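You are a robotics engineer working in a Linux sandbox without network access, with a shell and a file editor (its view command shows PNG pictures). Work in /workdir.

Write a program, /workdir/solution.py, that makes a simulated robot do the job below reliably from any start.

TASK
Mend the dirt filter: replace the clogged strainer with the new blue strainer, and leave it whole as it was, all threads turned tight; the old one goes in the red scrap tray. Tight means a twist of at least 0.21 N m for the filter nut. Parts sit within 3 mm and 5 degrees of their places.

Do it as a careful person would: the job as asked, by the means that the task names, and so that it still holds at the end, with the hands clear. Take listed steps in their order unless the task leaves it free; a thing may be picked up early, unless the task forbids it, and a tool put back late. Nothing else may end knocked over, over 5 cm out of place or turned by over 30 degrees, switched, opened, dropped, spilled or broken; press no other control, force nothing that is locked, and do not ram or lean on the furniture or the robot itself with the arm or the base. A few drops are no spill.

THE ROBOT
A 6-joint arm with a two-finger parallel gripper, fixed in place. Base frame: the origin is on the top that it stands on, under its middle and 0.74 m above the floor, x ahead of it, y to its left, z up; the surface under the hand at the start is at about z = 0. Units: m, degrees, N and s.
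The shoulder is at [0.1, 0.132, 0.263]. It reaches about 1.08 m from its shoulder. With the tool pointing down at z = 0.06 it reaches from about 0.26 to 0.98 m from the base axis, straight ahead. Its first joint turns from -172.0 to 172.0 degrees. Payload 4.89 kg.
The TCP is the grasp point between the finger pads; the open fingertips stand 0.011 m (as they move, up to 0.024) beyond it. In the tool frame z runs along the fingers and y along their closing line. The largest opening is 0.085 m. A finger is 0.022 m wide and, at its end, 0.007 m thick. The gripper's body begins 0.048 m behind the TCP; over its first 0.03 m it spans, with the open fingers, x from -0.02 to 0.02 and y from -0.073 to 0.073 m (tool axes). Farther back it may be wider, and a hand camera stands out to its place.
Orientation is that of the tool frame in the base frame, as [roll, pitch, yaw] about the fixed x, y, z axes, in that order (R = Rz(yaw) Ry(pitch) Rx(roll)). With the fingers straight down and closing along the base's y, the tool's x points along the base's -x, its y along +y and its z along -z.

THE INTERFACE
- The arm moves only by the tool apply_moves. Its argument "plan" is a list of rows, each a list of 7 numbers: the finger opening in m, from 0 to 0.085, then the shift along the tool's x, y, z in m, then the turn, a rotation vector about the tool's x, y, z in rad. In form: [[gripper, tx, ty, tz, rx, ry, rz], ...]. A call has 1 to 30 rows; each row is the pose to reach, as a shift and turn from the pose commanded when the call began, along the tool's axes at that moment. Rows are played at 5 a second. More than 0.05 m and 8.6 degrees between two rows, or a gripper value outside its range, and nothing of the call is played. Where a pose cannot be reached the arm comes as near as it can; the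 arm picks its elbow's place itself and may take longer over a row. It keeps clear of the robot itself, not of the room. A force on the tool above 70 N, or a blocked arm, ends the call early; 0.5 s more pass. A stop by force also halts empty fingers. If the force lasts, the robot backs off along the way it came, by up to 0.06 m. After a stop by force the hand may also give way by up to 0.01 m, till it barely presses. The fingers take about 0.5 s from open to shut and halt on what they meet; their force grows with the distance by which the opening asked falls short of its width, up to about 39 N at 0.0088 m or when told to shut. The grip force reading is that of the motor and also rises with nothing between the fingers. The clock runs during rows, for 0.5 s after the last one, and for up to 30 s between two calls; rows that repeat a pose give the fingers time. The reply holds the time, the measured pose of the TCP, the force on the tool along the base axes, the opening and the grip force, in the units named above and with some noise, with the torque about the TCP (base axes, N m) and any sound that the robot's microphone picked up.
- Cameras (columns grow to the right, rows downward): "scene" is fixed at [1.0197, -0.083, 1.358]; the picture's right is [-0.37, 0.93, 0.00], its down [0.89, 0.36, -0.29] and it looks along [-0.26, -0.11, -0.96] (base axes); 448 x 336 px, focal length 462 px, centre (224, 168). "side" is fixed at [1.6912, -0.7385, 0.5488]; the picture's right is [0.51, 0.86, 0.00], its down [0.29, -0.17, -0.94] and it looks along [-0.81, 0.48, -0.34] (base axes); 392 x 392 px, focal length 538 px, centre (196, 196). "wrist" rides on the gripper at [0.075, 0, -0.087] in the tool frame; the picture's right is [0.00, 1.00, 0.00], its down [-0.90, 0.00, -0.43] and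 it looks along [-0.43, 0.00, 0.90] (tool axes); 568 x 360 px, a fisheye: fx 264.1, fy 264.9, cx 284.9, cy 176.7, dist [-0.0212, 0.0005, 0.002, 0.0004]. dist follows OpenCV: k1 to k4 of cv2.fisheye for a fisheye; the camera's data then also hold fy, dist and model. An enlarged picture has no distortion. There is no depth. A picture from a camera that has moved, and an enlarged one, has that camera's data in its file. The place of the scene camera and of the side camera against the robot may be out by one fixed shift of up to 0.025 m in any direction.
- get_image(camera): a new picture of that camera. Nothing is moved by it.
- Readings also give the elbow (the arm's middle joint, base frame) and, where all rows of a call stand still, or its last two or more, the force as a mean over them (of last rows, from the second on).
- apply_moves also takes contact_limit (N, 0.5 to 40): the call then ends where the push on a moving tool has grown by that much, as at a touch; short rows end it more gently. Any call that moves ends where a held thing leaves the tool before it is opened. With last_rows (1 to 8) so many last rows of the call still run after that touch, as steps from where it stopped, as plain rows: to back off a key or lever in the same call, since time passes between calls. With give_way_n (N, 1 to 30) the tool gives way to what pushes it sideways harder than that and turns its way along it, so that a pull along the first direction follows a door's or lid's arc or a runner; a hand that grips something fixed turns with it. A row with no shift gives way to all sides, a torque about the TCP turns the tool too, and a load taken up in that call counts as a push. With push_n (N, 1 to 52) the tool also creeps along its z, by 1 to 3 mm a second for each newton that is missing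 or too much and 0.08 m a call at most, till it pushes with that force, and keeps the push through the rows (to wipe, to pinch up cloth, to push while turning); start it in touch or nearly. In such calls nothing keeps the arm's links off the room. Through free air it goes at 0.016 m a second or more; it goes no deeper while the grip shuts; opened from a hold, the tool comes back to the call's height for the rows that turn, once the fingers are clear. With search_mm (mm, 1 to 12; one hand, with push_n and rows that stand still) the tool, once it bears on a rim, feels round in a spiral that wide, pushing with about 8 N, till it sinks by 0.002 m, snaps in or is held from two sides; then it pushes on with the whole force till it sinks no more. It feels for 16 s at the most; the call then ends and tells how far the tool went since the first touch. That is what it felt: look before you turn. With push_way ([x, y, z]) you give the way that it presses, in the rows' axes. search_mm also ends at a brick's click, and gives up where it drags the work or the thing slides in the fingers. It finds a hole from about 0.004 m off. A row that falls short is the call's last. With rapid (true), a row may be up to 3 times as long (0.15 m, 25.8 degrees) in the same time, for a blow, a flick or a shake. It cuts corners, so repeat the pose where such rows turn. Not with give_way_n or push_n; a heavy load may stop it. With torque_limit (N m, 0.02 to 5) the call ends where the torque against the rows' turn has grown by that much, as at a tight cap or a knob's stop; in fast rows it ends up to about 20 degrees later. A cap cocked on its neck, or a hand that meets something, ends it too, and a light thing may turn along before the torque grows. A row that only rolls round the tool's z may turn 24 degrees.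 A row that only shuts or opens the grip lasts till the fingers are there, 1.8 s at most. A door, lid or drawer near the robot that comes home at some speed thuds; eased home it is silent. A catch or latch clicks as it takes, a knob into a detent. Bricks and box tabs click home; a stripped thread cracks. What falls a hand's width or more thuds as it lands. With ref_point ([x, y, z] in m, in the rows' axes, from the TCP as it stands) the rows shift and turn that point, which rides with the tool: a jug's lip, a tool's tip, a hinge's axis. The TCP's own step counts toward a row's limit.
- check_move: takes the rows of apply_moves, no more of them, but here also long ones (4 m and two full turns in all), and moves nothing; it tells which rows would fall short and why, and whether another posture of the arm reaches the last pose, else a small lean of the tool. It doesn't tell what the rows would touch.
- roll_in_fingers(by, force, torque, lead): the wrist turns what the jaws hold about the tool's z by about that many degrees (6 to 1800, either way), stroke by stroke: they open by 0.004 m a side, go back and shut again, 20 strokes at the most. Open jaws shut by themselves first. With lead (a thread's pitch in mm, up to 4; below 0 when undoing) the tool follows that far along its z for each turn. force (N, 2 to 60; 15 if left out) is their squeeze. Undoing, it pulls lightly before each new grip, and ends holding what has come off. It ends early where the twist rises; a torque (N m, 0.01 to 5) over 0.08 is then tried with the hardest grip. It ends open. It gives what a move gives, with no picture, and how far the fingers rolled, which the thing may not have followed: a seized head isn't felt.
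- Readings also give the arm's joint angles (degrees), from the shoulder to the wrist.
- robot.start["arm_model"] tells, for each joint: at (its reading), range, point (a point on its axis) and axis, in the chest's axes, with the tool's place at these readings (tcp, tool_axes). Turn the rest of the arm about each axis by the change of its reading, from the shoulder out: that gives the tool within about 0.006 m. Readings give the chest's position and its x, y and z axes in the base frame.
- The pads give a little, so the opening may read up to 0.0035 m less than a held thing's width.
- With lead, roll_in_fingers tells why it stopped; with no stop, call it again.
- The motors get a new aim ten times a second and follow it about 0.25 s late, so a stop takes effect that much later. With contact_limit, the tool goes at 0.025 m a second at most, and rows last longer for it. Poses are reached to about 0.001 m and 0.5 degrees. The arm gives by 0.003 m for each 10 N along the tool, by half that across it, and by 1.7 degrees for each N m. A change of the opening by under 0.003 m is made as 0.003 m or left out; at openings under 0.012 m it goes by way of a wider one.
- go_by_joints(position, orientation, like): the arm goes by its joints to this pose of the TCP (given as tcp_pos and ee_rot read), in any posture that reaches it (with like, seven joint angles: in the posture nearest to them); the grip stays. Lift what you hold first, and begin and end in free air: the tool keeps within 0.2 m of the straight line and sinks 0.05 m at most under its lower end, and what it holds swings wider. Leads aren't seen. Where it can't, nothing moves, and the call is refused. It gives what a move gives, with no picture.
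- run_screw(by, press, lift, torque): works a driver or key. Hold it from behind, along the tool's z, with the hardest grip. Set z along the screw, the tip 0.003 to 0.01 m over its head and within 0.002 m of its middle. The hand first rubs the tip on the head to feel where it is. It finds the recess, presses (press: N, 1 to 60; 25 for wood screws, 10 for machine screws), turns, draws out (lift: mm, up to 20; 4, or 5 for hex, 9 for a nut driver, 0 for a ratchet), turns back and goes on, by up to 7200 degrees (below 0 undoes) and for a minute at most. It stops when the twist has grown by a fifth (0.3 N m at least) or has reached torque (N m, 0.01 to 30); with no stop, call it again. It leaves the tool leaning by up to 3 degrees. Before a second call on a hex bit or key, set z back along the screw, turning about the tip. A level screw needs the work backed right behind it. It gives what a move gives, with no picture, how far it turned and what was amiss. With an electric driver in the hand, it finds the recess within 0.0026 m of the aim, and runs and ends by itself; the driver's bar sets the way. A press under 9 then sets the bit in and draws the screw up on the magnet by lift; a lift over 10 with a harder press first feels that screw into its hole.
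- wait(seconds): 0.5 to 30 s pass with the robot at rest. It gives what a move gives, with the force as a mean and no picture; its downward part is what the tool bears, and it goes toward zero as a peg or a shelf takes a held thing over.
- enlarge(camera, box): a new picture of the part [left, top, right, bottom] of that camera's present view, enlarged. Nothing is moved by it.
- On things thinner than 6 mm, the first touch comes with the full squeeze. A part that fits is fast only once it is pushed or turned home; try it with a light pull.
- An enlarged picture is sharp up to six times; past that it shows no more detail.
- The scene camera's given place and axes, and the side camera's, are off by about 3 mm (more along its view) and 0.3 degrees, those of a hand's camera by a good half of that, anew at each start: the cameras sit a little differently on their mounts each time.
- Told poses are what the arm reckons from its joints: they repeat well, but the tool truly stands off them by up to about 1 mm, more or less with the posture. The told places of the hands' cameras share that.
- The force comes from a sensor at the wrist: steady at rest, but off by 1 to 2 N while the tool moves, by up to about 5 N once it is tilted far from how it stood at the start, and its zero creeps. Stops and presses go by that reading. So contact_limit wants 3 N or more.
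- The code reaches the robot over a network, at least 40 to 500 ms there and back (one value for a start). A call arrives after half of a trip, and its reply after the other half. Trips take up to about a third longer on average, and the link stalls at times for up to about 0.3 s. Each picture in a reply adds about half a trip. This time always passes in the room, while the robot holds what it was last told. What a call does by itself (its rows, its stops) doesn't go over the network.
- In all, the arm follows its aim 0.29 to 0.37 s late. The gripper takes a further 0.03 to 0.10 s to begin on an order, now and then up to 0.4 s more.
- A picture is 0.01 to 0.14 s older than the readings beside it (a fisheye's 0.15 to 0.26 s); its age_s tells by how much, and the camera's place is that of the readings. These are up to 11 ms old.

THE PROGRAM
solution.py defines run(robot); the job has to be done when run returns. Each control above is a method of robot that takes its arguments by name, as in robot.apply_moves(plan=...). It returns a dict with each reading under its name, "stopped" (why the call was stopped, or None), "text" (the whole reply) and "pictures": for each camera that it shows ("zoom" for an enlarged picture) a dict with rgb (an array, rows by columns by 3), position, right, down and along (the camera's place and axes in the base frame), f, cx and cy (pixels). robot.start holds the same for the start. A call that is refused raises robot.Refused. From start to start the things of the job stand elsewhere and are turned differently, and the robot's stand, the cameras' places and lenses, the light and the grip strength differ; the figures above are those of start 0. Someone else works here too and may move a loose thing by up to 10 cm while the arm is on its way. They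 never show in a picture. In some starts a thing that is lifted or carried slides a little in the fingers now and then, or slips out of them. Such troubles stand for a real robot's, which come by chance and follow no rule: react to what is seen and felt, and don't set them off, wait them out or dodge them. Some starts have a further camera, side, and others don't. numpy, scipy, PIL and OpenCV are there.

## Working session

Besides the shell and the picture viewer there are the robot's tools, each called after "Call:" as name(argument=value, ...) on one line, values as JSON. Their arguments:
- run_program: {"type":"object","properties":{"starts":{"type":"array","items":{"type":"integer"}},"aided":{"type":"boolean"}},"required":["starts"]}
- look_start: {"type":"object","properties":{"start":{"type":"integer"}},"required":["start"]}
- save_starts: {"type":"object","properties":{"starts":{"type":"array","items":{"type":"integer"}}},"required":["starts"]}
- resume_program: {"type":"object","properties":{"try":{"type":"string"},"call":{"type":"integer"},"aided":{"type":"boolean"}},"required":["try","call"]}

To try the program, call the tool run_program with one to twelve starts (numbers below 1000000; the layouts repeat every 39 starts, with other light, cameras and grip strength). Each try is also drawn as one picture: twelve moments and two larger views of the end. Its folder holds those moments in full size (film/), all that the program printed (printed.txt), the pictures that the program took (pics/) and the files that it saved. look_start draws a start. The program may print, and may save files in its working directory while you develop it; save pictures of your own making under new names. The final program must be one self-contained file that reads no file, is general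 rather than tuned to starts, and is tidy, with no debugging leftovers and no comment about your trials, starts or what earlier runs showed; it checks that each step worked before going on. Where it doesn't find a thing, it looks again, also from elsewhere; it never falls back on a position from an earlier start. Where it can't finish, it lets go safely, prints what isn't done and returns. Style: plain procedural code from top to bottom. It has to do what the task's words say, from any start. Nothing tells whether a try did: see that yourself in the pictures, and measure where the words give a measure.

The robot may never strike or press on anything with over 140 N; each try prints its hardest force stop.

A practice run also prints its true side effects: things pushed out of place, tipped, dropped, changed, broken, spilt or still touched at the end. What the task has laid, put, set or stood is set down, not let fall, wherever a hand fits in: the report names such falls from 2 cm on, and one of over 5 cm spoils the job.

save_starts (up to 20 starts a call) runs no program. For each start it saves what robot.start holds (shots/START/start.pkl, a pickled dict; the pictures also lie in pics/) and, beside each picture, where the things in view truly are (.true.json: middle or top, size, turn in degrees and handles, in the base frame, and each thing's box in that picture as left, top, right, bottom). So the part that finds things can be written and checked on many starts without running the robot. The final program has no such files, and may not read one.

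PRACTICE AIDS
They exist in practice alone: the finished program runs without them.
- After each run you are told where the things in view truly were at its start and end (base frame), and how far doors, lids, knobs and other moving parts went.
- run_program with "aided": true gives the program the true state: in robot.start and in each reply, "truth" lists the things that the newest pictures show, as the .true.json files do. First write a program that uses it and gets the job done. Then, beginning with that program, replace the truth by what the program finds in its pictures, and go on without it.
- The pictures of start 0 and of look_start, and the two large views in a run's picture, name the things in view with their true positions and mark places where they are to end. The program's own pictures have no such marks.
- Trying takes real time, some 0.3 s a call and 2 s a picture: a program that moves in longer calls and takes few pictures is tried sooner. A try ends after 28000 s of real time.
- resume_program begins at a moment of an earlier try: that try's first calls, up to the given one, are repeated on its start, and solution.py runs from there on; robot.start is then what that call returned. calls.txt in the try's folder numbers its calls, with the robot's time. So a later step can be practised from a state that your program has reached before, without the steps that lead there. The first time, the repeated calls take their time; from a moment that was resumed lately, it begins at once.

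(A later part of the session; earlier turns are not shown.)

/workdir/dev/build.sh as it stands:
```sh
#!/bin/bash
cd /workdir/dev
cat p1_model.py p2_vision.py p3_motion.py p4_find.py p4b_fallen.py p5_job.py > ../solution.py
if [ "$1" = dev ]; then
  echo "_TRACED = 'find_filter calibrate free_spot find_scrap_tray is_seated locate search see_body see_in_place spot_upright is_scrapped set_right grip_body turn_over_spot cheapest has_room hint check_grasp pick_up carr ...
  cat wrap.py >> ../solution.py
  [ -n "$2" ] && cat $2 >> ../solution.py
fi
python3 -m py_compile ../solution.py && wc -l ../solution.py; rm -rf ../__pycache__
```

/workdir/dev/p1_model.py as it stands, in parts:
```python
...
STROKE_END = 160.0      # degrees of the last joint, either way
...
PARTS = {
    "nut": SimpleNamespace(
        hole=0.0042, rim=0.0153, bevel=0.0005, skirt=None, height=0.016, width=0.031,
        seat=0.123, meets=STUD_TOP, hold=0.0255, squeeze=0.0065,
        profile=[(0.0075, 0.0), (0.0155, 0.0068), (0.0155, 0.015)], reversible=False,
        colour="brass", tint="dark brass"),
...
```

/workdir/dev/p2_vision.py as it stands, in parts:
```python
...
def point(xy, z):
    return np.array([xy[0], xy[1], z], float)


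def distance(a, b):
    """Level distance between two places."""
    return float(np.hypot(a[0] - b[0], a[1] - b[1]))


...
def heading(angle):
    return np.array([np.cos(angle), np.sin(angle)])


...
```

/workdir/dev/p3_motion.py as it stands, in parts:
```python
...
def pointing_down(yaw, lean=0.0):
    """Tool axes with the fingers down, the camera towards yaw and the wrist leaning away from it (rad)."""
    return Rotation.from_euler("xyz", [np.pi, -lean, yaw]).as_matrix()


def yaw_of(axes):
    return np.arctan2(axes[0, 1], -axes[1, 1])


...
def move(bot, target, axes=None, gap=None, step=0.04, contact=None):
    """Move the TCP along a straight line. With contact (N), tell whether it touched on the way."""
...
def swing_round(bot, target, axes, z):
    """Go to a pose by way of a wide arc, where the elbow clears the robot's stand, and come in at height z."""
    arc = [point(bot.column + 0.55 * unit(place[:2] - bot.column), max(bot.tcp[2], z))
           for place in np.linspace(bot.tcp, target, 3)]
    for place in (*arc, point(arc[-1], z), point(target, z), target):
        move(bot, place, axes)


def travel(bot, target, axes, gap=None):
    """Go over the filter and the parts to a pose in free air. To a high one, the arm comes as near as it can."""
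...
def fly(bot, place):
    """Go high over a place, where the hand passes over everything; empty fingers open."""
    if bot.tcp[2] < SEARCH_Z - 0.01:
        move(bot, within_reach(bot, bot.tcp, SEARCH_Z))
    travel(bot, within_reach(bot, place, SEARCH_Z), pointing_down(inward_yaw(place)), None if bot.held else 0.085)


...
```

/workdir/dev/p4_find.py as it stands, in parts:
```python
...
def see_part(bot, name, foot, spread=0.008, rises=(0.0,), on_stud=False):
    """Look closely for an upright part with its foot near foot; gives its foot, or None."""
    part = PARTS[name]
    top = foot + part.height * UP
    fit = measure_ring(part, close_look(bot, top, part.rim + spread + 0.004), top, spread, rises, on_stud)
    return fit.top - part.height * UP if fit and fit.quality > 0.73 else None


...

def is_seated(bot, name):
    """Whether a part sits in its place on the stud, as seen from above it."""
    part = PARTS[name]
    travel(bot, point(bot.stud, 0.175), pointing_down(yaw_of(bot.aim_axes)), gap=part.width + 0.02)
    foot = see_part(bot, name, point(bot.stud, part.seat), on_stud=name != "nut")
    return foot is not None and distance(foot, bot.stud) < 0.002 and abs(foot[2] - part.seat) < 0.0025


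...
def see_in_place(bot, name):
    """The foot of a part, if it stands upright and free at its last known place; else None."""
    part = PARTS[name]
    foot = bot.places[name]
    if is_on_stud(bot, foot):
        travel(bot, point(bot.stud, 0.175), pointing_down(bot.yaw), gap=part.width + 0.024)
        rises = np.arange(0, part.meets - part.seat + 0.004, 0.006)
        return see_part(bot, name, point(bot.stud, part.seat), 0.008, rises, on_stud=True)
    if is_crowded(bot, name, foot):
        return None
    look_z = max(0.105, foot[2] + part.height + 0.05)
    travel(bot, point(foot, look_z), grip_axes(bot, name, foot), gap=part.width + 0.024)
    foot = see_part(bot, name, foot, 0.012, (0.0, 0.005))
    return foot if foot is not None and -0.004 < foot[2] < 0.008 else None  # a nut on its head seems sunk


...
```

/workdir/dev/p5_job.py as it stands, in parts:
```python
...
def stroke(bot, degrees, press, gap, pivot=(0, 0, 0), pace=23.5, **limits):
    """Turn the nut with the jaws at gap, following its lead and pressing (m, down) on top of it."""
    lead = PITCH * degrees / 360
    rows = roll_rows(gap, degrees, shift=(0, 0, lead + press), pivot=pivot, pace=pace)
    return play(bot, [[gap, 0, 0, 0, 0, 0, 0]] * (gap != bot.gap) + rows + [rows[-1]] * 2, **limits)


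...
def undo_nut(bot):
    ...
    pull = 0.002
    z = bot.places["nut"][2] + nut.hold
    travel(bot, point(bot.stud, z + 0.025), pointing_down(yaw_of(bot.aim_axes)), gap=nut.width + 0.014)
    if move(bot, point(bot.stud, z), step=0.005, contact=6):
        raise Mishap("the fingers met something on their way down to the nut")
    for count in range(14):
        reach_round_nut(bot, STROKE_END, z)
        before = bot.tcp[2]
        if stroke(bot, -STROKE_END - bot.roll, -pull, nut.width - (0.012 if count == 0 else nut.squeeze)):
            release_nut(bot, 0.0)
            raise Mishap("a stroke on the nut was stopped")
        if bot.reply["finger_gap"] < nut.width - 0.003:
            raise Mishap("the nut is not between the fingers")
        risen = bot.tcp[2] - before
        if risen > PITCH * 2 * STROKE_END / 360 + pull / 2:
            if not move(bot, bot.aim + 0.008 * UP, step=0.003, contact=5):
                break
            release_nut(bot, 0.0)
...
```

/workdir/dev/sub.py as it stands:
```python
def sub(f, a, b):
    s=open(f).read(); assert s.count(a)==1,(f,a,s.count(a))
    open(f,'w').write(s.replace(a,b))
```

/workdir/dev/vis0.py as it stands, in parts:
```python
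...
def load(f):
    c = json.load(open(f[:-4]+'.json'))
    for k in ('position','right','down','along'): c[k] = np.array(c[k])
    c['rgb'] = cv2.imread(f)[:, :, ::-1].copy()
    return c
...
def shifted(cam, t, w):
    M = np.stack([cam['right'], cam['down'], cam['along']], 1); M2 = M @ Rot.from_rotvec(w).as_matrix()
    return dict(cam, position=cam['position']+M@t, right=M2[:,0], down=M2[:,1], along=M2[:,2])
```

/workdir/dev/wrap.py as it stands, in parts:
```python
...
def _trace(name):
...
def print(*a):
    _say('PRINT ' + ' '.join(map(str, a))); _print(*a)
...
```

```bash
cd /workdir
python3 - <<'E'
import re,glob,numpy as np
from collections import defaultdict
D=defaultdict(list)
num=r'-?\d*\.\d*(?:e[-+]?\d+)?'
for f in sorted(glob.glob('runs/02[3-6]_*/log.txt')):
    L=open(f).read().split('\n'); stud=None; name=None
    for i,l in enumerate(L):
        if l.startswith('< calibrate'):
            v=[float(x) for x in re.findall(num,l.split('array')[-1])]; stud=np.array(v[:2])
        m=re.match(r"> (see_in_place|is_seated) \['(.*?)'",l)
        if m: name=m.group(1)+' '+m.group(2)
        elif l.startswith('> '): name=None
        if name and l.startswith('    ring (array') and stud is not None:
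            v=[float(x) for x in re.findall(num,l.split('array')[1])]
            d=np.linalg.norm(v[:2]-stud)
            if d<0.01: D[name].append((round(d*1000,2),v[2],f[5:-8]))
for k,v in D.items():
    d=np.array([x[0] for x in v]); z=np.array([x[1] for x in v]); print(k,len(d),np.percentile(d,[50,90,100]),np.percentile(z,[0,50,100]),sorted(v)[-2:])
E
sed -n 1,251p dev/p2_vision.py
```

```text
see_in_place seal collar 36 [0.25 0.5  0.7 ] [0.123  0.1235 0.124 ] [(np.float64(0.63), 0.1236, '024_start158'), (np.float64(0.7), 0.1236, '023_start124')]
see_in_place bowl 36 [0.22  0.415 0.92 ] [0.1138 0.1143 0.1147] [(np.float64(0.5), 0.1145, '024_start156'), (np.float64(0.92), 0.1146, '023_start124')]
see_in_place ring magnet 36 [0.22 0.38 0.82] [0.1037 0.1044 0.105 ] [(np.float64(0.41), 0.1045, '023_start127'), (np.float64(0.82), 0.1041, '023_start124')]
see_in_place clogged strainer 36 [0.21  0.525 0.81 ] [0.0918 0.0922 0.0928] [(np.float64(0.73), 0.0924, '026_start163'), (np.float64(0.81), 0.0922, '024_start135')]
is_seated blue strainer 36 [0.5  0.83 1.1 ] [0.0919 0.0924 0.093 ] [(np.float64(1.0), 0.0926, '026_start166'), (np.float64(1.1), 0.0927, '024_start134')]
is_seated ring magnet 36 [0.42 0.62 0.78] [0.1035 0.1041 0.1049] [(np.float64(0.7), 0.1043, '023_start87'), (np.float64(0.78), 0.1035, '023_start118')]
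is_seated bowl 36 [0.405 0.65  0.76 ] [0.1139 0.1143 0.1147] [(np.float64(0.76), 0.1141, '026_start168'), (np.float64(0.76), 0.1143, '024_start158')]
is_seated seal collar 36 [0.41  0.745 1.02 ] [0.1225 0.1235 0.1249] [(np.float64(1.0), 0.1236, '023_start120'), (np.float64(1.02), 0.1238, '026_start164')]
is_seated nut 35 [0.36 0.5  0.63] [0.1388 0.1396 0.1399] [(np.float64(0.58), 0.1395, '024_start156'), (np.float64(0.63), 0.1398, '023_start127')]
# ---------------------------------------------------------------- pictures

def point(xy, z):
    return np.array([xy[0], xy[1], z], float)


def distance(a, b):
    """Level distance between two places."""
    return float(np.hypot(a[0] - b[0], a[1] - b[1]))


def unit(vectors):
    return vectors / np.maximum(np.linalg.norm(vectors, axis=-1, keepdims=True), 1e-9)


def heading(angle):
    return np.array([np.cos(angle), np.sin(angle)])


def camera_axes(cam):
    return np.column_stack([cam["right"], cam["down"], cam["along"]])


def remounted(cam, mount):
    """The camera, shifted (m) and turned (rad) along its own axes by the six numbers of mount."""
    axes = camera_axes(cam)
    right, down, along = (axes @ Rotation.from_rotvec(mount[3:]).as_matrix()).T
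    return dict(cam, position=cam["position"] + axes @ mount[:3], right=right, down=down, along=along)


def project(cam, points):
    """Pixel columns and rows of points of the base frame."""
    x, y, z = np.moveaxis((points - cam["position"]) @ camera_axes(cam), -1, 0)
    if cam.get("model") == "fisheye":
        off_axis = np.maximum(np.hypot(x, y), 1e-9)
        angle = np.arctan2(off_axis, z)
        scale = angle * np.polyval([*cam["dist"][::-1], 1.0], angle ** 2) / off_axis
    else:
        scale = 1.0 / np.maximum(z, 1e-6)
    return cam["cx"] + cam["f"] * x * scale, cam["cy"] + cam.get("fy", cam["f"]) * y * scale


def top_view(cam, middle, half, cell):
    """The picture laid out on the level plane through middle: colours, and each cell's place."""
    steps = np.arange(-round(half / cell), round(half / cell) + 1) * cell
    x, y = np.meshgrid(middle[0] + steps, middle[1] + steps)
    places = np.dstack([x, y, np.full_like(x, middle[2])])
    u, v = project(cam, places)
    return cv2.remap(cam["rgb"], u.astype(np.float32), v.astype(np.float32), cv2.INTER_LINEAR), places


def coloured(rgb, colour):
    hue, saturation, value = cv2.split(cv2.cvtColor(rgb.astype(np.float32) / 255, cv2.COLOR_RGB2HSV))
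    (h0, h1), (s0, s1), (v0, v1) = COLOURS[colour]
    return (((hue - h0) % 360 <= h1 - h0) & (saturation >= s0) & (saturation <= s1)
            & (value > v0) & (value <= v1))


def blobs(mask):
    """The connected patches of a mask, the largest first."""
    _, labels, stats, _ = cv2.connectedComponentsWithStats(mask.astype(np.uint8))
    return [labels == i + 1 for i in np.argsort(-stats[1:, cv2.CC_STAT_AREA])[:40]]


def hull(mask):
    corners = cv2.convexHull(cv2.findNonZero(mask.astype(np.uint8)))
    return cv2.fillConvexPoly(np.zeros(mask.shape, np.uint8), corners, 1) > 0


def depth_inside(mask, cell):
    """How far each cell lies inside the mask."""
    padded = np.pad(mask, 1).astype(np.uint8)
    return cv2.distanceTransform(padded, cv2.DIST_L2, 5)[1:-1, 1:-1] * cell


def ring_candidates(part, cam, around, spread, count):
    """Likely middles of an upright part's top face, within spread of around and at its height."""
    drop = cam["position"][2] - around[2]
    cell = max(0.0003, 0.7 * drop / cam["f"], spread / 200)
    margin = int((part.rim + 0.003) / cell) + 2
    rgb, places = top_view(cam, around, spread + margin * cell, cell)
    shade = cv2.GaussianBlur(np.log(rgb.astype(np.float32) + 20), (0, 0), 1.0)
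    dx, dy = cv2.Sobel(shade, -1, 1, 0) / 8, cv2.Sobel(shade, -1, 0, 1) / 8
    size = len(rgb) - 2 * margin
    inner = np.s_[margin:-margin, margin:-margin]
    shrink = drop / (drop + part.bevel)
    rim_shift = (cam["position"] - around)[:2] * (1 - shrink)
    score = np.zeros((size, size), np.float32)
    for angle in np.arange(20) * np.pi / 20:
        way = heading(angle)
        edge = np.minimum(np.linalg.norm(dx * way[0] + dy * way[1], axis=2), 0.08)
        for offset in (part.hole * way, -part.hole * way,
                       rim_shift + part.rim * shrink * way, rim_shift - part.rim * shrink * way):
            column, row = margin + np.rint(offset / cell).astype(int)
            score += edge[row:row + size, column:column + size]
    radius = np.hypot(*np.meshgrid(*[np.arange(-margin, margin + 1) * cell] * 2))
    face = ((radius > part.hole + 0.001) & (radius < part.rim - 0.001)).astype(np.float32)
    glare = (rgb.min(axis=2) > 215) & (part.colour == "brass")
    share = cv2.filter2D((coloured(rgb, part.colour) | glare).astype(np.float32), -1, face / face.sum())[inner]
    score *= share * (share > 0.35)
    found = []
    while len(found) < count and score.max() > 0:
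        best = places[inner][np.unravel_index(score.argmax(), score.shape)]
        found.append(best)
        score[np.linalg.norm(places[inner] - best, axis=2) < part.rim] = 0
    return found


def ring_outline(part, cam, top, axis, on_stud):
    """Samples of a part's visible circles: radius, depth under the top, outward way and kind."""
    away = top - cam["position"]
    away = unit(away - axis * (away @ axis))
    angle = np.linspace(-np.pi, np.pi, 72, endpoint=False)
    ways = np.outer(np.cos(angle), away) + np.outer(np.sin(angle), np.cross(axis, away))
    circles = [(part.hole, 0.0, np.abs(angle) <= np.pi, True),
               (part.rim, part.bevel, np.abs(angle) <= (np.pi if part.colour == "black" else 1.5), False)]
    if part.skirt:
        circles.append((part.rim, part.skirt, np.abs(angle) > 2.1, False))
    samples = [(radius, depth, ways[i], is_hole) for radius, depth, seen, is_hole in circles
               for i in np.flatnonzero(seen)
               if not (on_stud and np.cos(angle[i]) > -0.3 and abs(np.sin(angle[i])) * radius < 0.0052)]
    return [np.array(column) for column in zip(*samples)]


def fit_ring(part, cam, top, on_stud=False, may_lean=False):
    """Fit a part's circles to the picture's edges, starting upright with the top face at top.

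    Gives the top's middle, the part's axis and the share of the outline that was found.
    """
    shade = np.log(cam["rgb"].astype(np.float32) + 20)
    eye = cam["position"]
    start = np.array([*top * 1000, 0.0, 0.0])
    slack = np.array([50, 50, 8] + [12 if may_lean else 0.05] * 2)
    rough = 2.5 if part.colour == "brass" else 1.0

    def pose(q):
        return q[:3] / 1000, Rotation.from_rotvec(np.radians([q[3], q[4], 0])).apply(UP)

    q = start
    for window in (0.002, 0.0012, 0.0008, 0.0006):
        top, axis = pose(q)
        radius, depth, ways, is_hole = ring_outline(part, cam, top, axis, on_stud)
        offsets = np.arange(-1, 1.001, 0.00004 / window) * window
        widths = np.where(is_hole, 1.0, min(rough, 0.002 / window))
        spokes = (top - depth[:, None, None] * axis
                  + (radius[:, None] + np.outer(widths, offsets))[..., None] * ways[:, None])
        u, v = project(cam, spokes)
        profile = np.dstack([map_coordinates(shade[..., k], [v, u], order=1, mode="nearest") for k in range(3)])
        slope = gaussian_filter1d(profile, 3, axis=1, order=1, mode="nearest")
        if part.colour != "black":
            slope[~is_hole] -= 0.8 * slope[~is_hole].mean(axis=2, keepdims=True)
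        strength = np.linalg.norm(slope, axis=2) * (0.7 + 0.3 * np.cos(offsets / window * np.pi / 2))
        peak = strength.argmax(axis=1)
        rows = np.arange(len(peak))
        clear = (strength[rows, peak] > 0.008) & (peak > 2) & (peak < len(offsets) - 3)
        rays = spokes[rows, peak] - eye
        tolerance = np.where(is_hole, 0.00012, 0.00012 * rough)

        def misses(q):
            top, axis = pose(q)
            middles = top - depth[:, None] * axis
            hits = eye + rays * (((middles - eye) @ axis) / (rays @ axis))[:, None]
            return (np.linalg.norm(hits - middles, axis=1) - radius) / tolerance

        q = least_squares(lambda q: np.concatenate([misses(q)[clear], (q - start) / slack]), q,
                          loss="cauchy", f_scale=window / 0.0006, max_nfev=20).x
    found = clear & (np.abs(misses(q)) < 2)
    shares = [found[~is_hole].mean()] + ([found[is_hole].mean()] if is_hole.sum() > 30 else [])
    top, axis = pose(q)
    return SimpleNamespace(top=top, axis=axis, quality=float(np.mean(shares)))


def measure_ring(part, cam, around, spread, rises=(0.0,), on_stud=False, may_lean=False):
    """The part's top face near around, tried at several heights along the line of sight; or None."""
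    sight = around - cam["position"]
    fits = []
    for rise in rises:
        for top in ring_candidates(part, cam, around + sight * rise / sight[2], spread, 1):
            fits.append(fit_ring(part, cam, top, on_stud, may_lean))
        if fits and fits[-1].quality > 0.85:
            break
    best = max(fits, key=lambda fit: fit.quality, default=None)
    return best if best and best.quality > 0.6 else None


def new_patches(part, cam, before):
    """Places where a thing of the part's size and tint has turned up since an earlier picture."""
    cell = 0.0025
    size = part.width / cell
    middle = point(cam["position"] + 0.3 * cam["along"], part.width / 2)
    rgb, places = top_view(cam, middle, 0.55, cell)
    old, _ = top_view(before, middle, 0.55, cell)
    shared = cv2.erode(np.minimum(rgb, old).max(axis=2), None, iterations=3) > 0
    old = old * np.float32(np.median(rgb[shared] / np.maximum(old[shared], 1), axis=0))  # the exposure may differ
    change = np.maximum(rgb - cv2.dilate(old, None), cv2.erode(old, None) - rgb).clip(0)
    new = shared * np.minimum(np.linalg.norm(change, axis=2) / 40, 1)
    patch, tinted = (cv2.GaussianBlur(mask, (0, 0), 0.4 * size) for mask in (new, new * coloured(rgb, part.tint)))
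    score = (patch - cv2.GaussianBlur(new, (0, 0), size)) * np.minimum(3 * tinted / (patch + 0.01), 1)
    found = []
    while score.max() > 0.08:
        found.append(places[np.unravel_index(score.argmax(), score.shape)])
        score[np.linalg.norm(places - found[-1], axis=2) < 0.05] = 0
    return found


def farthest(part, axes, ways):
    """From a part's middle to its farthest point along each way, for each lie of its axis."""
    along = (ways * axes).sum(axis=-1, keepdims=True)
    across = ways - along * axes
    radius, height = np.subtract(part.profile, [0, part.height / 2]).T
    corner = (radius * np.linalg.norm(across, axis=-1, keepdims=True) + height * along).argmax(axis=-1)[..., None]
    return radius[corner] * unit(across) + height[corner] * axes


def outline_match(part, cam, middles, axes, band):
    """For each pose of a part, the share of its outline that has its tint inside and an edge across."""
    sight = middles.mean(axis=0) - cam["position"]
    picture = np.dstack([np.log(cam["rgb"].astype(np.float32) + 20), coloured(cam["rgb"], part.tint)])
    picture = cv2.GaussianBlur(picture, (0, 0), 0.4 * band * cam["f"] / np.linalg.norm(sight))
    ways = Rotation.from_rotvec(np.outer(np.arange(36) * np.pi / 18, unit(sight))).apply(
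        unit(np.cross(sight, [1, 0, 0])))
    outline = middles[:, None] + farthest(part, axes[:, None], ways)
    core, inside, outside = (
        cv2.remap(picture, *np.float32(project(cam, outline + side * ways)), cv2.INTER_LINEAR,
                  borderMode=cv2.BORDER_REPLICATE) for side in (-band - 0.06 * part.height, -band, band))
    tinted = np.maximum(core, inside)[..., 3]  # the very edge of a glossy part takes on the colour round it
    return (tinted * np.tanh(np.linalg.norm((inside - outside)[..., :3], axis=2) / 0.4)).mean(axis=1)


def fit_body(part, cams, around):
    """Fit a part in any pose to pictures, by keeping the best of ever finer random changes."""
    random = np.random.default_rng(0)
    axes = random.normal(size=(150, 3))
    axes[:60, 2] = 0
    axes[60:70] = [UP, -UP] * 5
    axes, middles = unit(axes), np.tile(around, (len(axes), 1))
    stray = 0.015
    for band in np.geomspace(0.005, 0.0008, 14):
        count = len(axes)
        changes = random.normal(size=(2, count, 4500 // count, 3))
        changes[:, :, 0] = 0
        middles, axes = middles[:, None] + stray * changes[0], unit(axes[:, None] + 0.06 * changes[1])
        match = np.mean([outline_match(part, cam, middles.reshape(-1, 3), axes.reshape(-1, 3), band)
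                         for cam in cams], axis=0).reshape(count, -1)
        kept = np.argsort(-match.max(axis=1))[:int(0.85 * count)]
        best = kept, match.argmax(axis=1)[kept]
        middles, axes = middles[best], axes[best]
        stray = max(0.6 * stray, 0.5 * band)
    return SimpleNamespace(middle=middles[0], axis=axes[0], quality=float(match.max()))
```

```bash
cd /workdir && python3 - <<'E'
import pickle,glob,numpy as np
out=set()
for f in sorted(glob.glob('shots/*/start.pkl')):
    s=pickle.load(open(f,'rb')); m=s['arm_model']; a=m['axis'][1]
    out.add((round(np.degrees(np.arctan2(-a[0],a[1]))-m['at'][0]),tuple(m['point'][0]),round(s['chest position'][2],2)))
print(out)
E
cd dev && python3 - <<'E'
from sub import sub
sub('p3_motion.py','''    arc = [point(bot.column + 0.55''','''    for turn in (0, -30, 30):  # first stretch the arm out, about the way it points
        stretch = 0.55 - distance(bot.tcp, bot.column)
        if stretch > 0.06:
            move(bot, bot.aim + point(stretch * heading(np.radians(bot.reply["joint angles"][0] + turn)), 0.0))
    arc = [point(bot.column + 0.55''')
sub('p5_job.py','''        if stroke(bot, -STROKE_END - bot.roll, -pull, nut.width - (0.012 if count == 0 else nut.squeeze)):
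''','''        squeeze = 0.012 if count == 0 and bot.on_thread else nut.squeeze  # a tight nut takes the hardest grip
        if stroke(bot, -STROKE_END - bot.roll, -pull, nut.width - squeeze):
''')
sub('p4_find.py','''def is_seated(bot, name):
    """Whether a part sits in its place on the stud, as seen from above it."""
    part = PARTS[name]
    travel(bot, point(bot.stud, 0.175), pointing_down(yaw_of(bot.aim_axes)), gap=part.width + 0.02)
    foot = see_part(bot, name, point(bot.stud, part.seat), on_stud=name != "nut")
''','''def see_on_stud(bot, name, rises=(0.0,)):
    """The foot of a part on the stud, or None. One that fits the stud closely shows if the filter has shifted."""
    part = PARTS[name]
    foot = see_part(bot, name, point(bot.stud, part.seat), 0.008, rises, on_stud=name != "nut")
    if foot is not None and part.hole < 0.005 and foot[2] < part.seat + 0.0025 and distance(foot, bot.stud) > 0.0013:
        bot.stud = foot[:2]
    return foot


def is_seated(bot, name):
    """Whether a part sits in its place on the stud, as seen from above it."""
    part = PARTS[name]
    travel(bot, point(bot.stud, 0.175), pointing_down(yaw_of(bot.aim_axes)), gap=part.width + 0.02)
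    foot = see_on_stud(bot, name)
''')
sub('p4_find.py','''        rises = np.arange(0, part.meets - part.seat + 0.004, 0.006)
        return see_part(bot, name, point(bot.stud, part.seat), 0.008, rises, on_stud=True)
''','''        return see_on_stud(bot, name, np.arange(0, part.meets - part.seat + 0.004, 0.006))
''')
E
cat > x_test2.py <<'E'
_ff = find_filter; _once = {}
def find_filter(bot):
    if not _once.get('f'):
        _once['f'] = 1; fly(bot, bot.tcp * 0.6)
    return _ff(bot)
_trace('swing_round')
E
./build.sh dev x_test.py
```

```text
{(0, (0.06, 0.0, 0.0), 0.26)}
1440 ../solution.py
```

Call:
run_program(starts=[26,20,163], aided=true)

```text
start 26: the program ran to its end; ended at 532 s after 372 calls; force stops 0; side effects: none; picture: runs/033_start26/film.png
truly, at the start (base frame, m): filter head middle [0.041, 0.53, 0.066], turned -105.0 degrees; blue strainer middle [-0.093, 0.321, 0.027], turned -148.0 degrees; filter bowl middle [0.041, 0.53, 0.08], turned -105.0 degrees; seal collar middle [0.041, 0.53, 0.118], turned -105.0 degrees; filter nut middle [0.041, 0.53, 0.131], turned -105.0 degrees; scrap top [0.291, 0.849, 0.004], turned -130.0 degrees; dirt filter leaflet middle [0.22, 0.307, 0.133], turned -117.0 degrees
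truly, at the end (base frame, m): filter head middle [0.04, 0.529, 0.066], turned -97.0 degrees; blue strainer middle [0.04, 0.53, 0.069], turned -146.0 degrees; filter bowl middle [0.04, 0.529, 0.08], turned -98.0 degrees; seal collar middle [0.04, 0.529, 0.118], turned -98.0 degrees; filter nut middle [0.04, 0.529, 0.131], turned -55.0 degrees; clogged strainer middle [0.289, 0.846, 0.027], turned -101.0 degrees; scrap top [0.291, 0.849, 0.004], turned -130.0 degrees; dirt filter leaflet middle [0.22, 0.307, 0.133], turned -117.0 degrees; spares tray middle [-0.093, 0.321, 0.007], turned -148.0 degrees
test: nut released over the stud; trying again
test: nut released over the stud; trying again
Done: the blue strainer is in, the nut is tight and the clogged strainer is in the scrap tray.

start 20: the program ran to its end; ended at 598 s after 424 calls; force stops 0; side effects: none; picture: runs/033_start20/film.png
truly, at the start (base frame, m): filter head middle [0.272, -0.493, 0.066], turned 135.0 degrees; blue strainer middle [0.06, -0.379, 0.027], turned 138.0 degrees; filter bowl middle [0.272, -0.493, 0.08], turned 135.0 degrees; seal collar middle [0.272, -0.493, 0.118], turned 135.0 degrees; filter nut middle [0.272, -0.493, 0.131], turned 135.0 degrees; scrap top [0.559, -0.716, 0.004], turned 142.0 degrees; red scrap tray middle [0.559, -0.716, 0.015], turned 142.0 degrees
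truly, at the end (base frame, m): filter head middle [0.273, -0.493, 0.066], turned 137.0 degrees; blue strainer middle [0.272, -0.493, 0.069], turned 145.0 degrees; filter bowl middle [0.273, -0.493, 0.08], turned 135.0 degrees; seal collar middle [0.273, -0.493, 0.118], turned 141.0 degrees; filter nut middle [0.273, -0.493, 0.131], turned 180.0 degrees; clogged strainer middle [0.557, -0.716, 0.027], turned 137.0 degrees; scrap top [0.559, -0.716, 0.004], turned 142.0 degrees; dirt filter leaflet middle [0.002, -0.607, 0.133], turned 139.0 degrees; spares tray middle [0.06, -0.379, 0.007], turned 138.0 degrees
test: nut released over the stud; trying again
the ring magnet slipped out of the fingers; trying again
the fingers did not close on the ring magnet; trying again
test: nut released over the stud; trying again
Done: the blue strainer is in, the nut is tight and the clogged strainer is in the scrap tray.

start 163: the program ran to its end; ended at 602 s after 350 calls; force stops 0; side effects: none; picture: runs/033_start163/film.png
truly, at the start (base frame, m): filter head middle [0.002, 0.544, 0.066], turned -116.0 degrees; blue strainer middle [-0.064, 0.334, 0.027], turned -115.0 degrees; filter bowl middle [0.002, 0.544, 0.08], turned -116.0 degrees; seal collar middle [0.002, 0.544, 0.118], turned -116.0 degrees; filter nut middle [0.002, 0.544, 0.131], turned -116.0 degrees; scrap top [0.275, 0.864, 0.004], turned -128.0 degrees; dirt filter leaflet middle [0.226, 0.379, 0.133], turned -128.0 degrees
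truly, at the end (base frame, m): filter head middle [0.001, 0.543, 0.066], turned -113.0 degrees; blue strainer middle [0.0, 0.542, 0.069], turned -112.0 degrees; filter bowl middle [0.001, 0.543, 0.08], turned -113.0 degrees; seal collar middle [0.002, 0.543, 0.118], turned -112.0 degrees; filter nut middle [0.001, 0.543, 0.131], turned -66.0 degrees; clogged strainer middle [0.274, 0.862, 0.027], turned -114.0 degrees; scrap top [0.275, 0.864, 0.004], turned -128.0 degrees; dirt filter leaflet middle [0.226, 0.379, 0.133], turned -128.0 degrees; spares tray middle [-0.064, 0.334, 0.007], turned -115.0 degrees
test: nut released over the stud; trying again
test: nut released over the stud; trying again
Done: the blue strainer is in, the nut is tight and the clogged strainer is in the scrap tray.
```

```bash
cd /workdir && cat > dev/yaw.py <<'E'
import pickle,sys,glob
for f in sorted(glob.glob(f'runs/{sys.argv[1]}_*/replies.pkl')):
    R=pickle.load(open(f,'rb')); last=None; out=[]
    for i,(k,r) in enumerate(R):
        if not isinstance(r,dict): continue
        for t in r.get('truth',[]):
            if t['name']=='filter head' and (last is None or abs(t['yaw']-last)>=2):
                out.append((i,t['yaw'])); last=t['yaw']
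    print(f[5:-12],out)
E
python3 dev/yaw.py 033; grep -n -B1 -A9 'undo_nut \[' runs/033_start26/log.txt | tail -24 | cut -c1-200; grep -n -A12 'swing_round' runs/033_start26/log.txt | cut -c1-250
```

```text
033_start163 [(0, -116.0), (294, -114.0)]
033_start20 [(0, 135.0), (365, 137.0)]
033_start26 [(0, -105.0), (86, -100.0), (306, -97.0)]
--
99-< has_room False 
100:> undo_nut []
101-  #83 t=133.7 n=1 p=[0.0419, 0.5302, 0.1814] r=[179.9, -0.1, -94.6] j7=-8.1 F=[-0.4, 0.1, 0.4] Tz=0.0 g=0.0449 ff=0.1 
102-  #84 t=135.6 n=6 p=[0.0419, 0.5305, 0.1564] r=[179.9, -0.1, -94.6] j7=-8.1 F=[-0.3, -0.7, 0.4] Tz=0.02 g=0.0449 ff=0.2 
103-  #85 t=138.0 n=8 p=[0.0419, 0.5306, 0.1562] r=[179.9, 0.0, 97.2] j7=160.2 F=[-0.1, 0.5, 0.8] Tz=0.0 g=0.0449 ff=0.0 
104-  #86 t=142.9 n=17 p=[0.041, 0.5306, 0.1593] r=[-179.9, -0.1, 57.5] j7=-160.1 F=[0.03, 1.01, -1.37] Tz=0.0 g=0.0296 ff=17.0 
105-  #87 t=144.2 n=3 p=[0.0417, 0.5301, 0.1673] r=[-179.9, -0.1, 57.5] j7=-160.2 F=[-0.2, -0.2, -0.4] Tz=-0.01 g=0.0296 ff=17.1 
106-  #88 t=145.1 n=1 p=[0.0416, 0.53, 0.1678] r=[-179.9, -0.1, 57.5] j7=-160.1 F=[-0.2, -0.13, -0.29] Tz=0.0 g=0.0296 ff=17.2 
107-  #89 t=146.1 n=1 p=[0.0415, 0.53, 0.1795] r=[-179.9, -0.1, 57.5] j7=-160.1 F=[0.3, 0.7, -0.4] Tz=-0.01 g=0.0296 ff=16.8 
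108-  #90 t=148.2 n=7 p=[0.0414, 0.5301, 0.1794] r=[-179.8, 0.2, -94.4] j7=-8.2 F=[-0.2, -0.3, -0.5] Tz=-0.01 g=0.0296 ff=17.5 
109-> put_aside ['nut']
--
470-< locate [0.0402 0.5294 0.1307] 
471:> undo_nut []
472-  #303 t=401.8 n=1 p=[0.0407, 0.5294, 0.1813] r=[179.9, -0.1, -94.6] j7=-8.0 F=[-0.1, 0.0, -0.7] Tz=0.0 g=0.0449 ff=0.0 
473-  #304 t=403.7 n=6 p=[0.0407, 0.5297, 0.1563] r=[179.9, -0.2, -94.6] j7=-8.0 F=[0.0, -0.1, 0.9] Tz=0.01 g=0.0449 ff=0.0 
474-  #305 t=406.0 n=8 p=[0.0406, 0.5296, 0.156] r=[179.9, 0.1, 97.4] j7=160.0 F=[0.9, -0.2, 0.9] Tz=0.01 g=0.0449 ff=0.1 
475-  #306 t=410.9 n=17 p=[0.0404, 0.53, 0.1591] r=[179.9, 0.1, 57.5] j7=-160.0 F=[0.61, 0.05, -0.54] Tz=-0.01 g=0.0316 ff=29.5 
476-  #307 t=412.3 n=3 p=[0.0404, 0.5298, 0.1672] r=[179.9, 0.1, 57.5] j7=-160.0 F=[0.3, 0.3, -0.9] Tz=-0.01 g=0.0316 ff=29.0 
477-  #308 t=413.2 n=1 p=[0.0404, 0.5298, 0.1672] r=[179.9, 0.1, 57.5] j7=-160.0 F=[0.24, 0.16, -0.76] Tz=-0.02 g=0.0316 ff=29.0 
478-  #309 t=414.1 n=1 p=[0.0404, 0.5296, 0.1791] r=[179.9, 0.1, 57.5] j7=-160.0 F=[0.6, 0.3, -0.5] Tz=-0.02 g=0.0316 ff=29.1 
479-  #310 t=416.2 n=7 p=[0.0404, 0.5296, 0.1789] r=[-179.8, 0.0, -94.5] j7=-7.9 F=[0.6, 0.1, -0.4] Tz=-0.01 g=0.0316 ff=29.3 
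480-> start_nut ['nut']
6:> swing_round [array([0.0513, 0.5334, 0.36  ]), array([[-0.0957, -0.9954, -0.    ],
7-       [-0.9954,  0.0957,  0.    ],
8-       [ 0.    ,  0.    , -1.    ]]), np.float64(0.36)]
9-  #5 t=6.6 n=7 p=[0.4411, 0.379, 0.3589] r=[180.0, -0.1, -135.2] j7=-14.4 F=[0.0, -0.2, -0.2] Tz=0.0 g=0.0852 ff=0.0 
10-  #6 t=8.3 n=5 p=[0.4499, 0.3882, 0.3603] r=[179.9, 0.0, -95.2] j7=-54.0 F=[0.2, -0.6, 0.5] Tz=0.01 g=0.0852 ff=0.1 
11-  #7 t=10.4 n=6 p=[0.2676, 0.5091, 0.3603] r=[180.0, 0.0, -95.3] j7=-30.9 F=[0.7, 0.1, 0.0] Tz=0.01 g=0.0852 ff=0.0 
12-  #8 t=12.3 n=6 p=[0.0509, 0.5497, 0.3606] r=[-179.8, 0.0, -95.4] j7=-7.7 F=[0.8, -0.1, 0.4] Tz=0.0 g=0.0852 ff=0.0 
13-  #9 t=13.2 n=1 p=[0.051, 0.5497, 0.3605] r=[-180.0, 0.0, -95.4] j7=-7.8 F=[0.7, 0.0, 0.9] Tz=0.0 g=0.0852 ff=0.1 
14-  #10 t=14.1 n=1 p=[0.0512, 0.5336, 0.3603] r=[-180.0, 0.1, -95.4] j7=-8.2 F=[0.1, 0.7, 0.8] Tz=0.01 g=0.0852 ff=0.0 
15-  #11 t=15.1 n=1 p=[0.0512, 0.5338, 0.3602] r=[-180.0, 0.0, -95.4] j7=-8.2 F=[-0.2, 0.3, 1.0] Tz=0.0 g=0.0852 ff=0.1 
16-  #13 get_image {'camera': 'wrist'} [('filter head', [0.041, 0.53, 0.066], 0), ('blue strainer', [-0.093, 0.321, 0.027], 0), ('filter bowl', [0.041, 0.53, 0.08], 0), ('seal collar', [0.041, 0.53, 0.118], 0), ('filter nut', [0.041, 0.53, 0.131], 0)
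17-> spot_upright ['nut', array([0.0513, 0.5334, 0.123 ])]
18-  #15 enlarge {'camera': 'wrist', 'box': [260, 85, 320, 145]} 
```

```bash
cd /workdir && dev/build.sh dev && df -h /workdir | tail -1
```

```text
1422 ../solution.py
/dev/vda        252G  6.7G   75G   9% /
```

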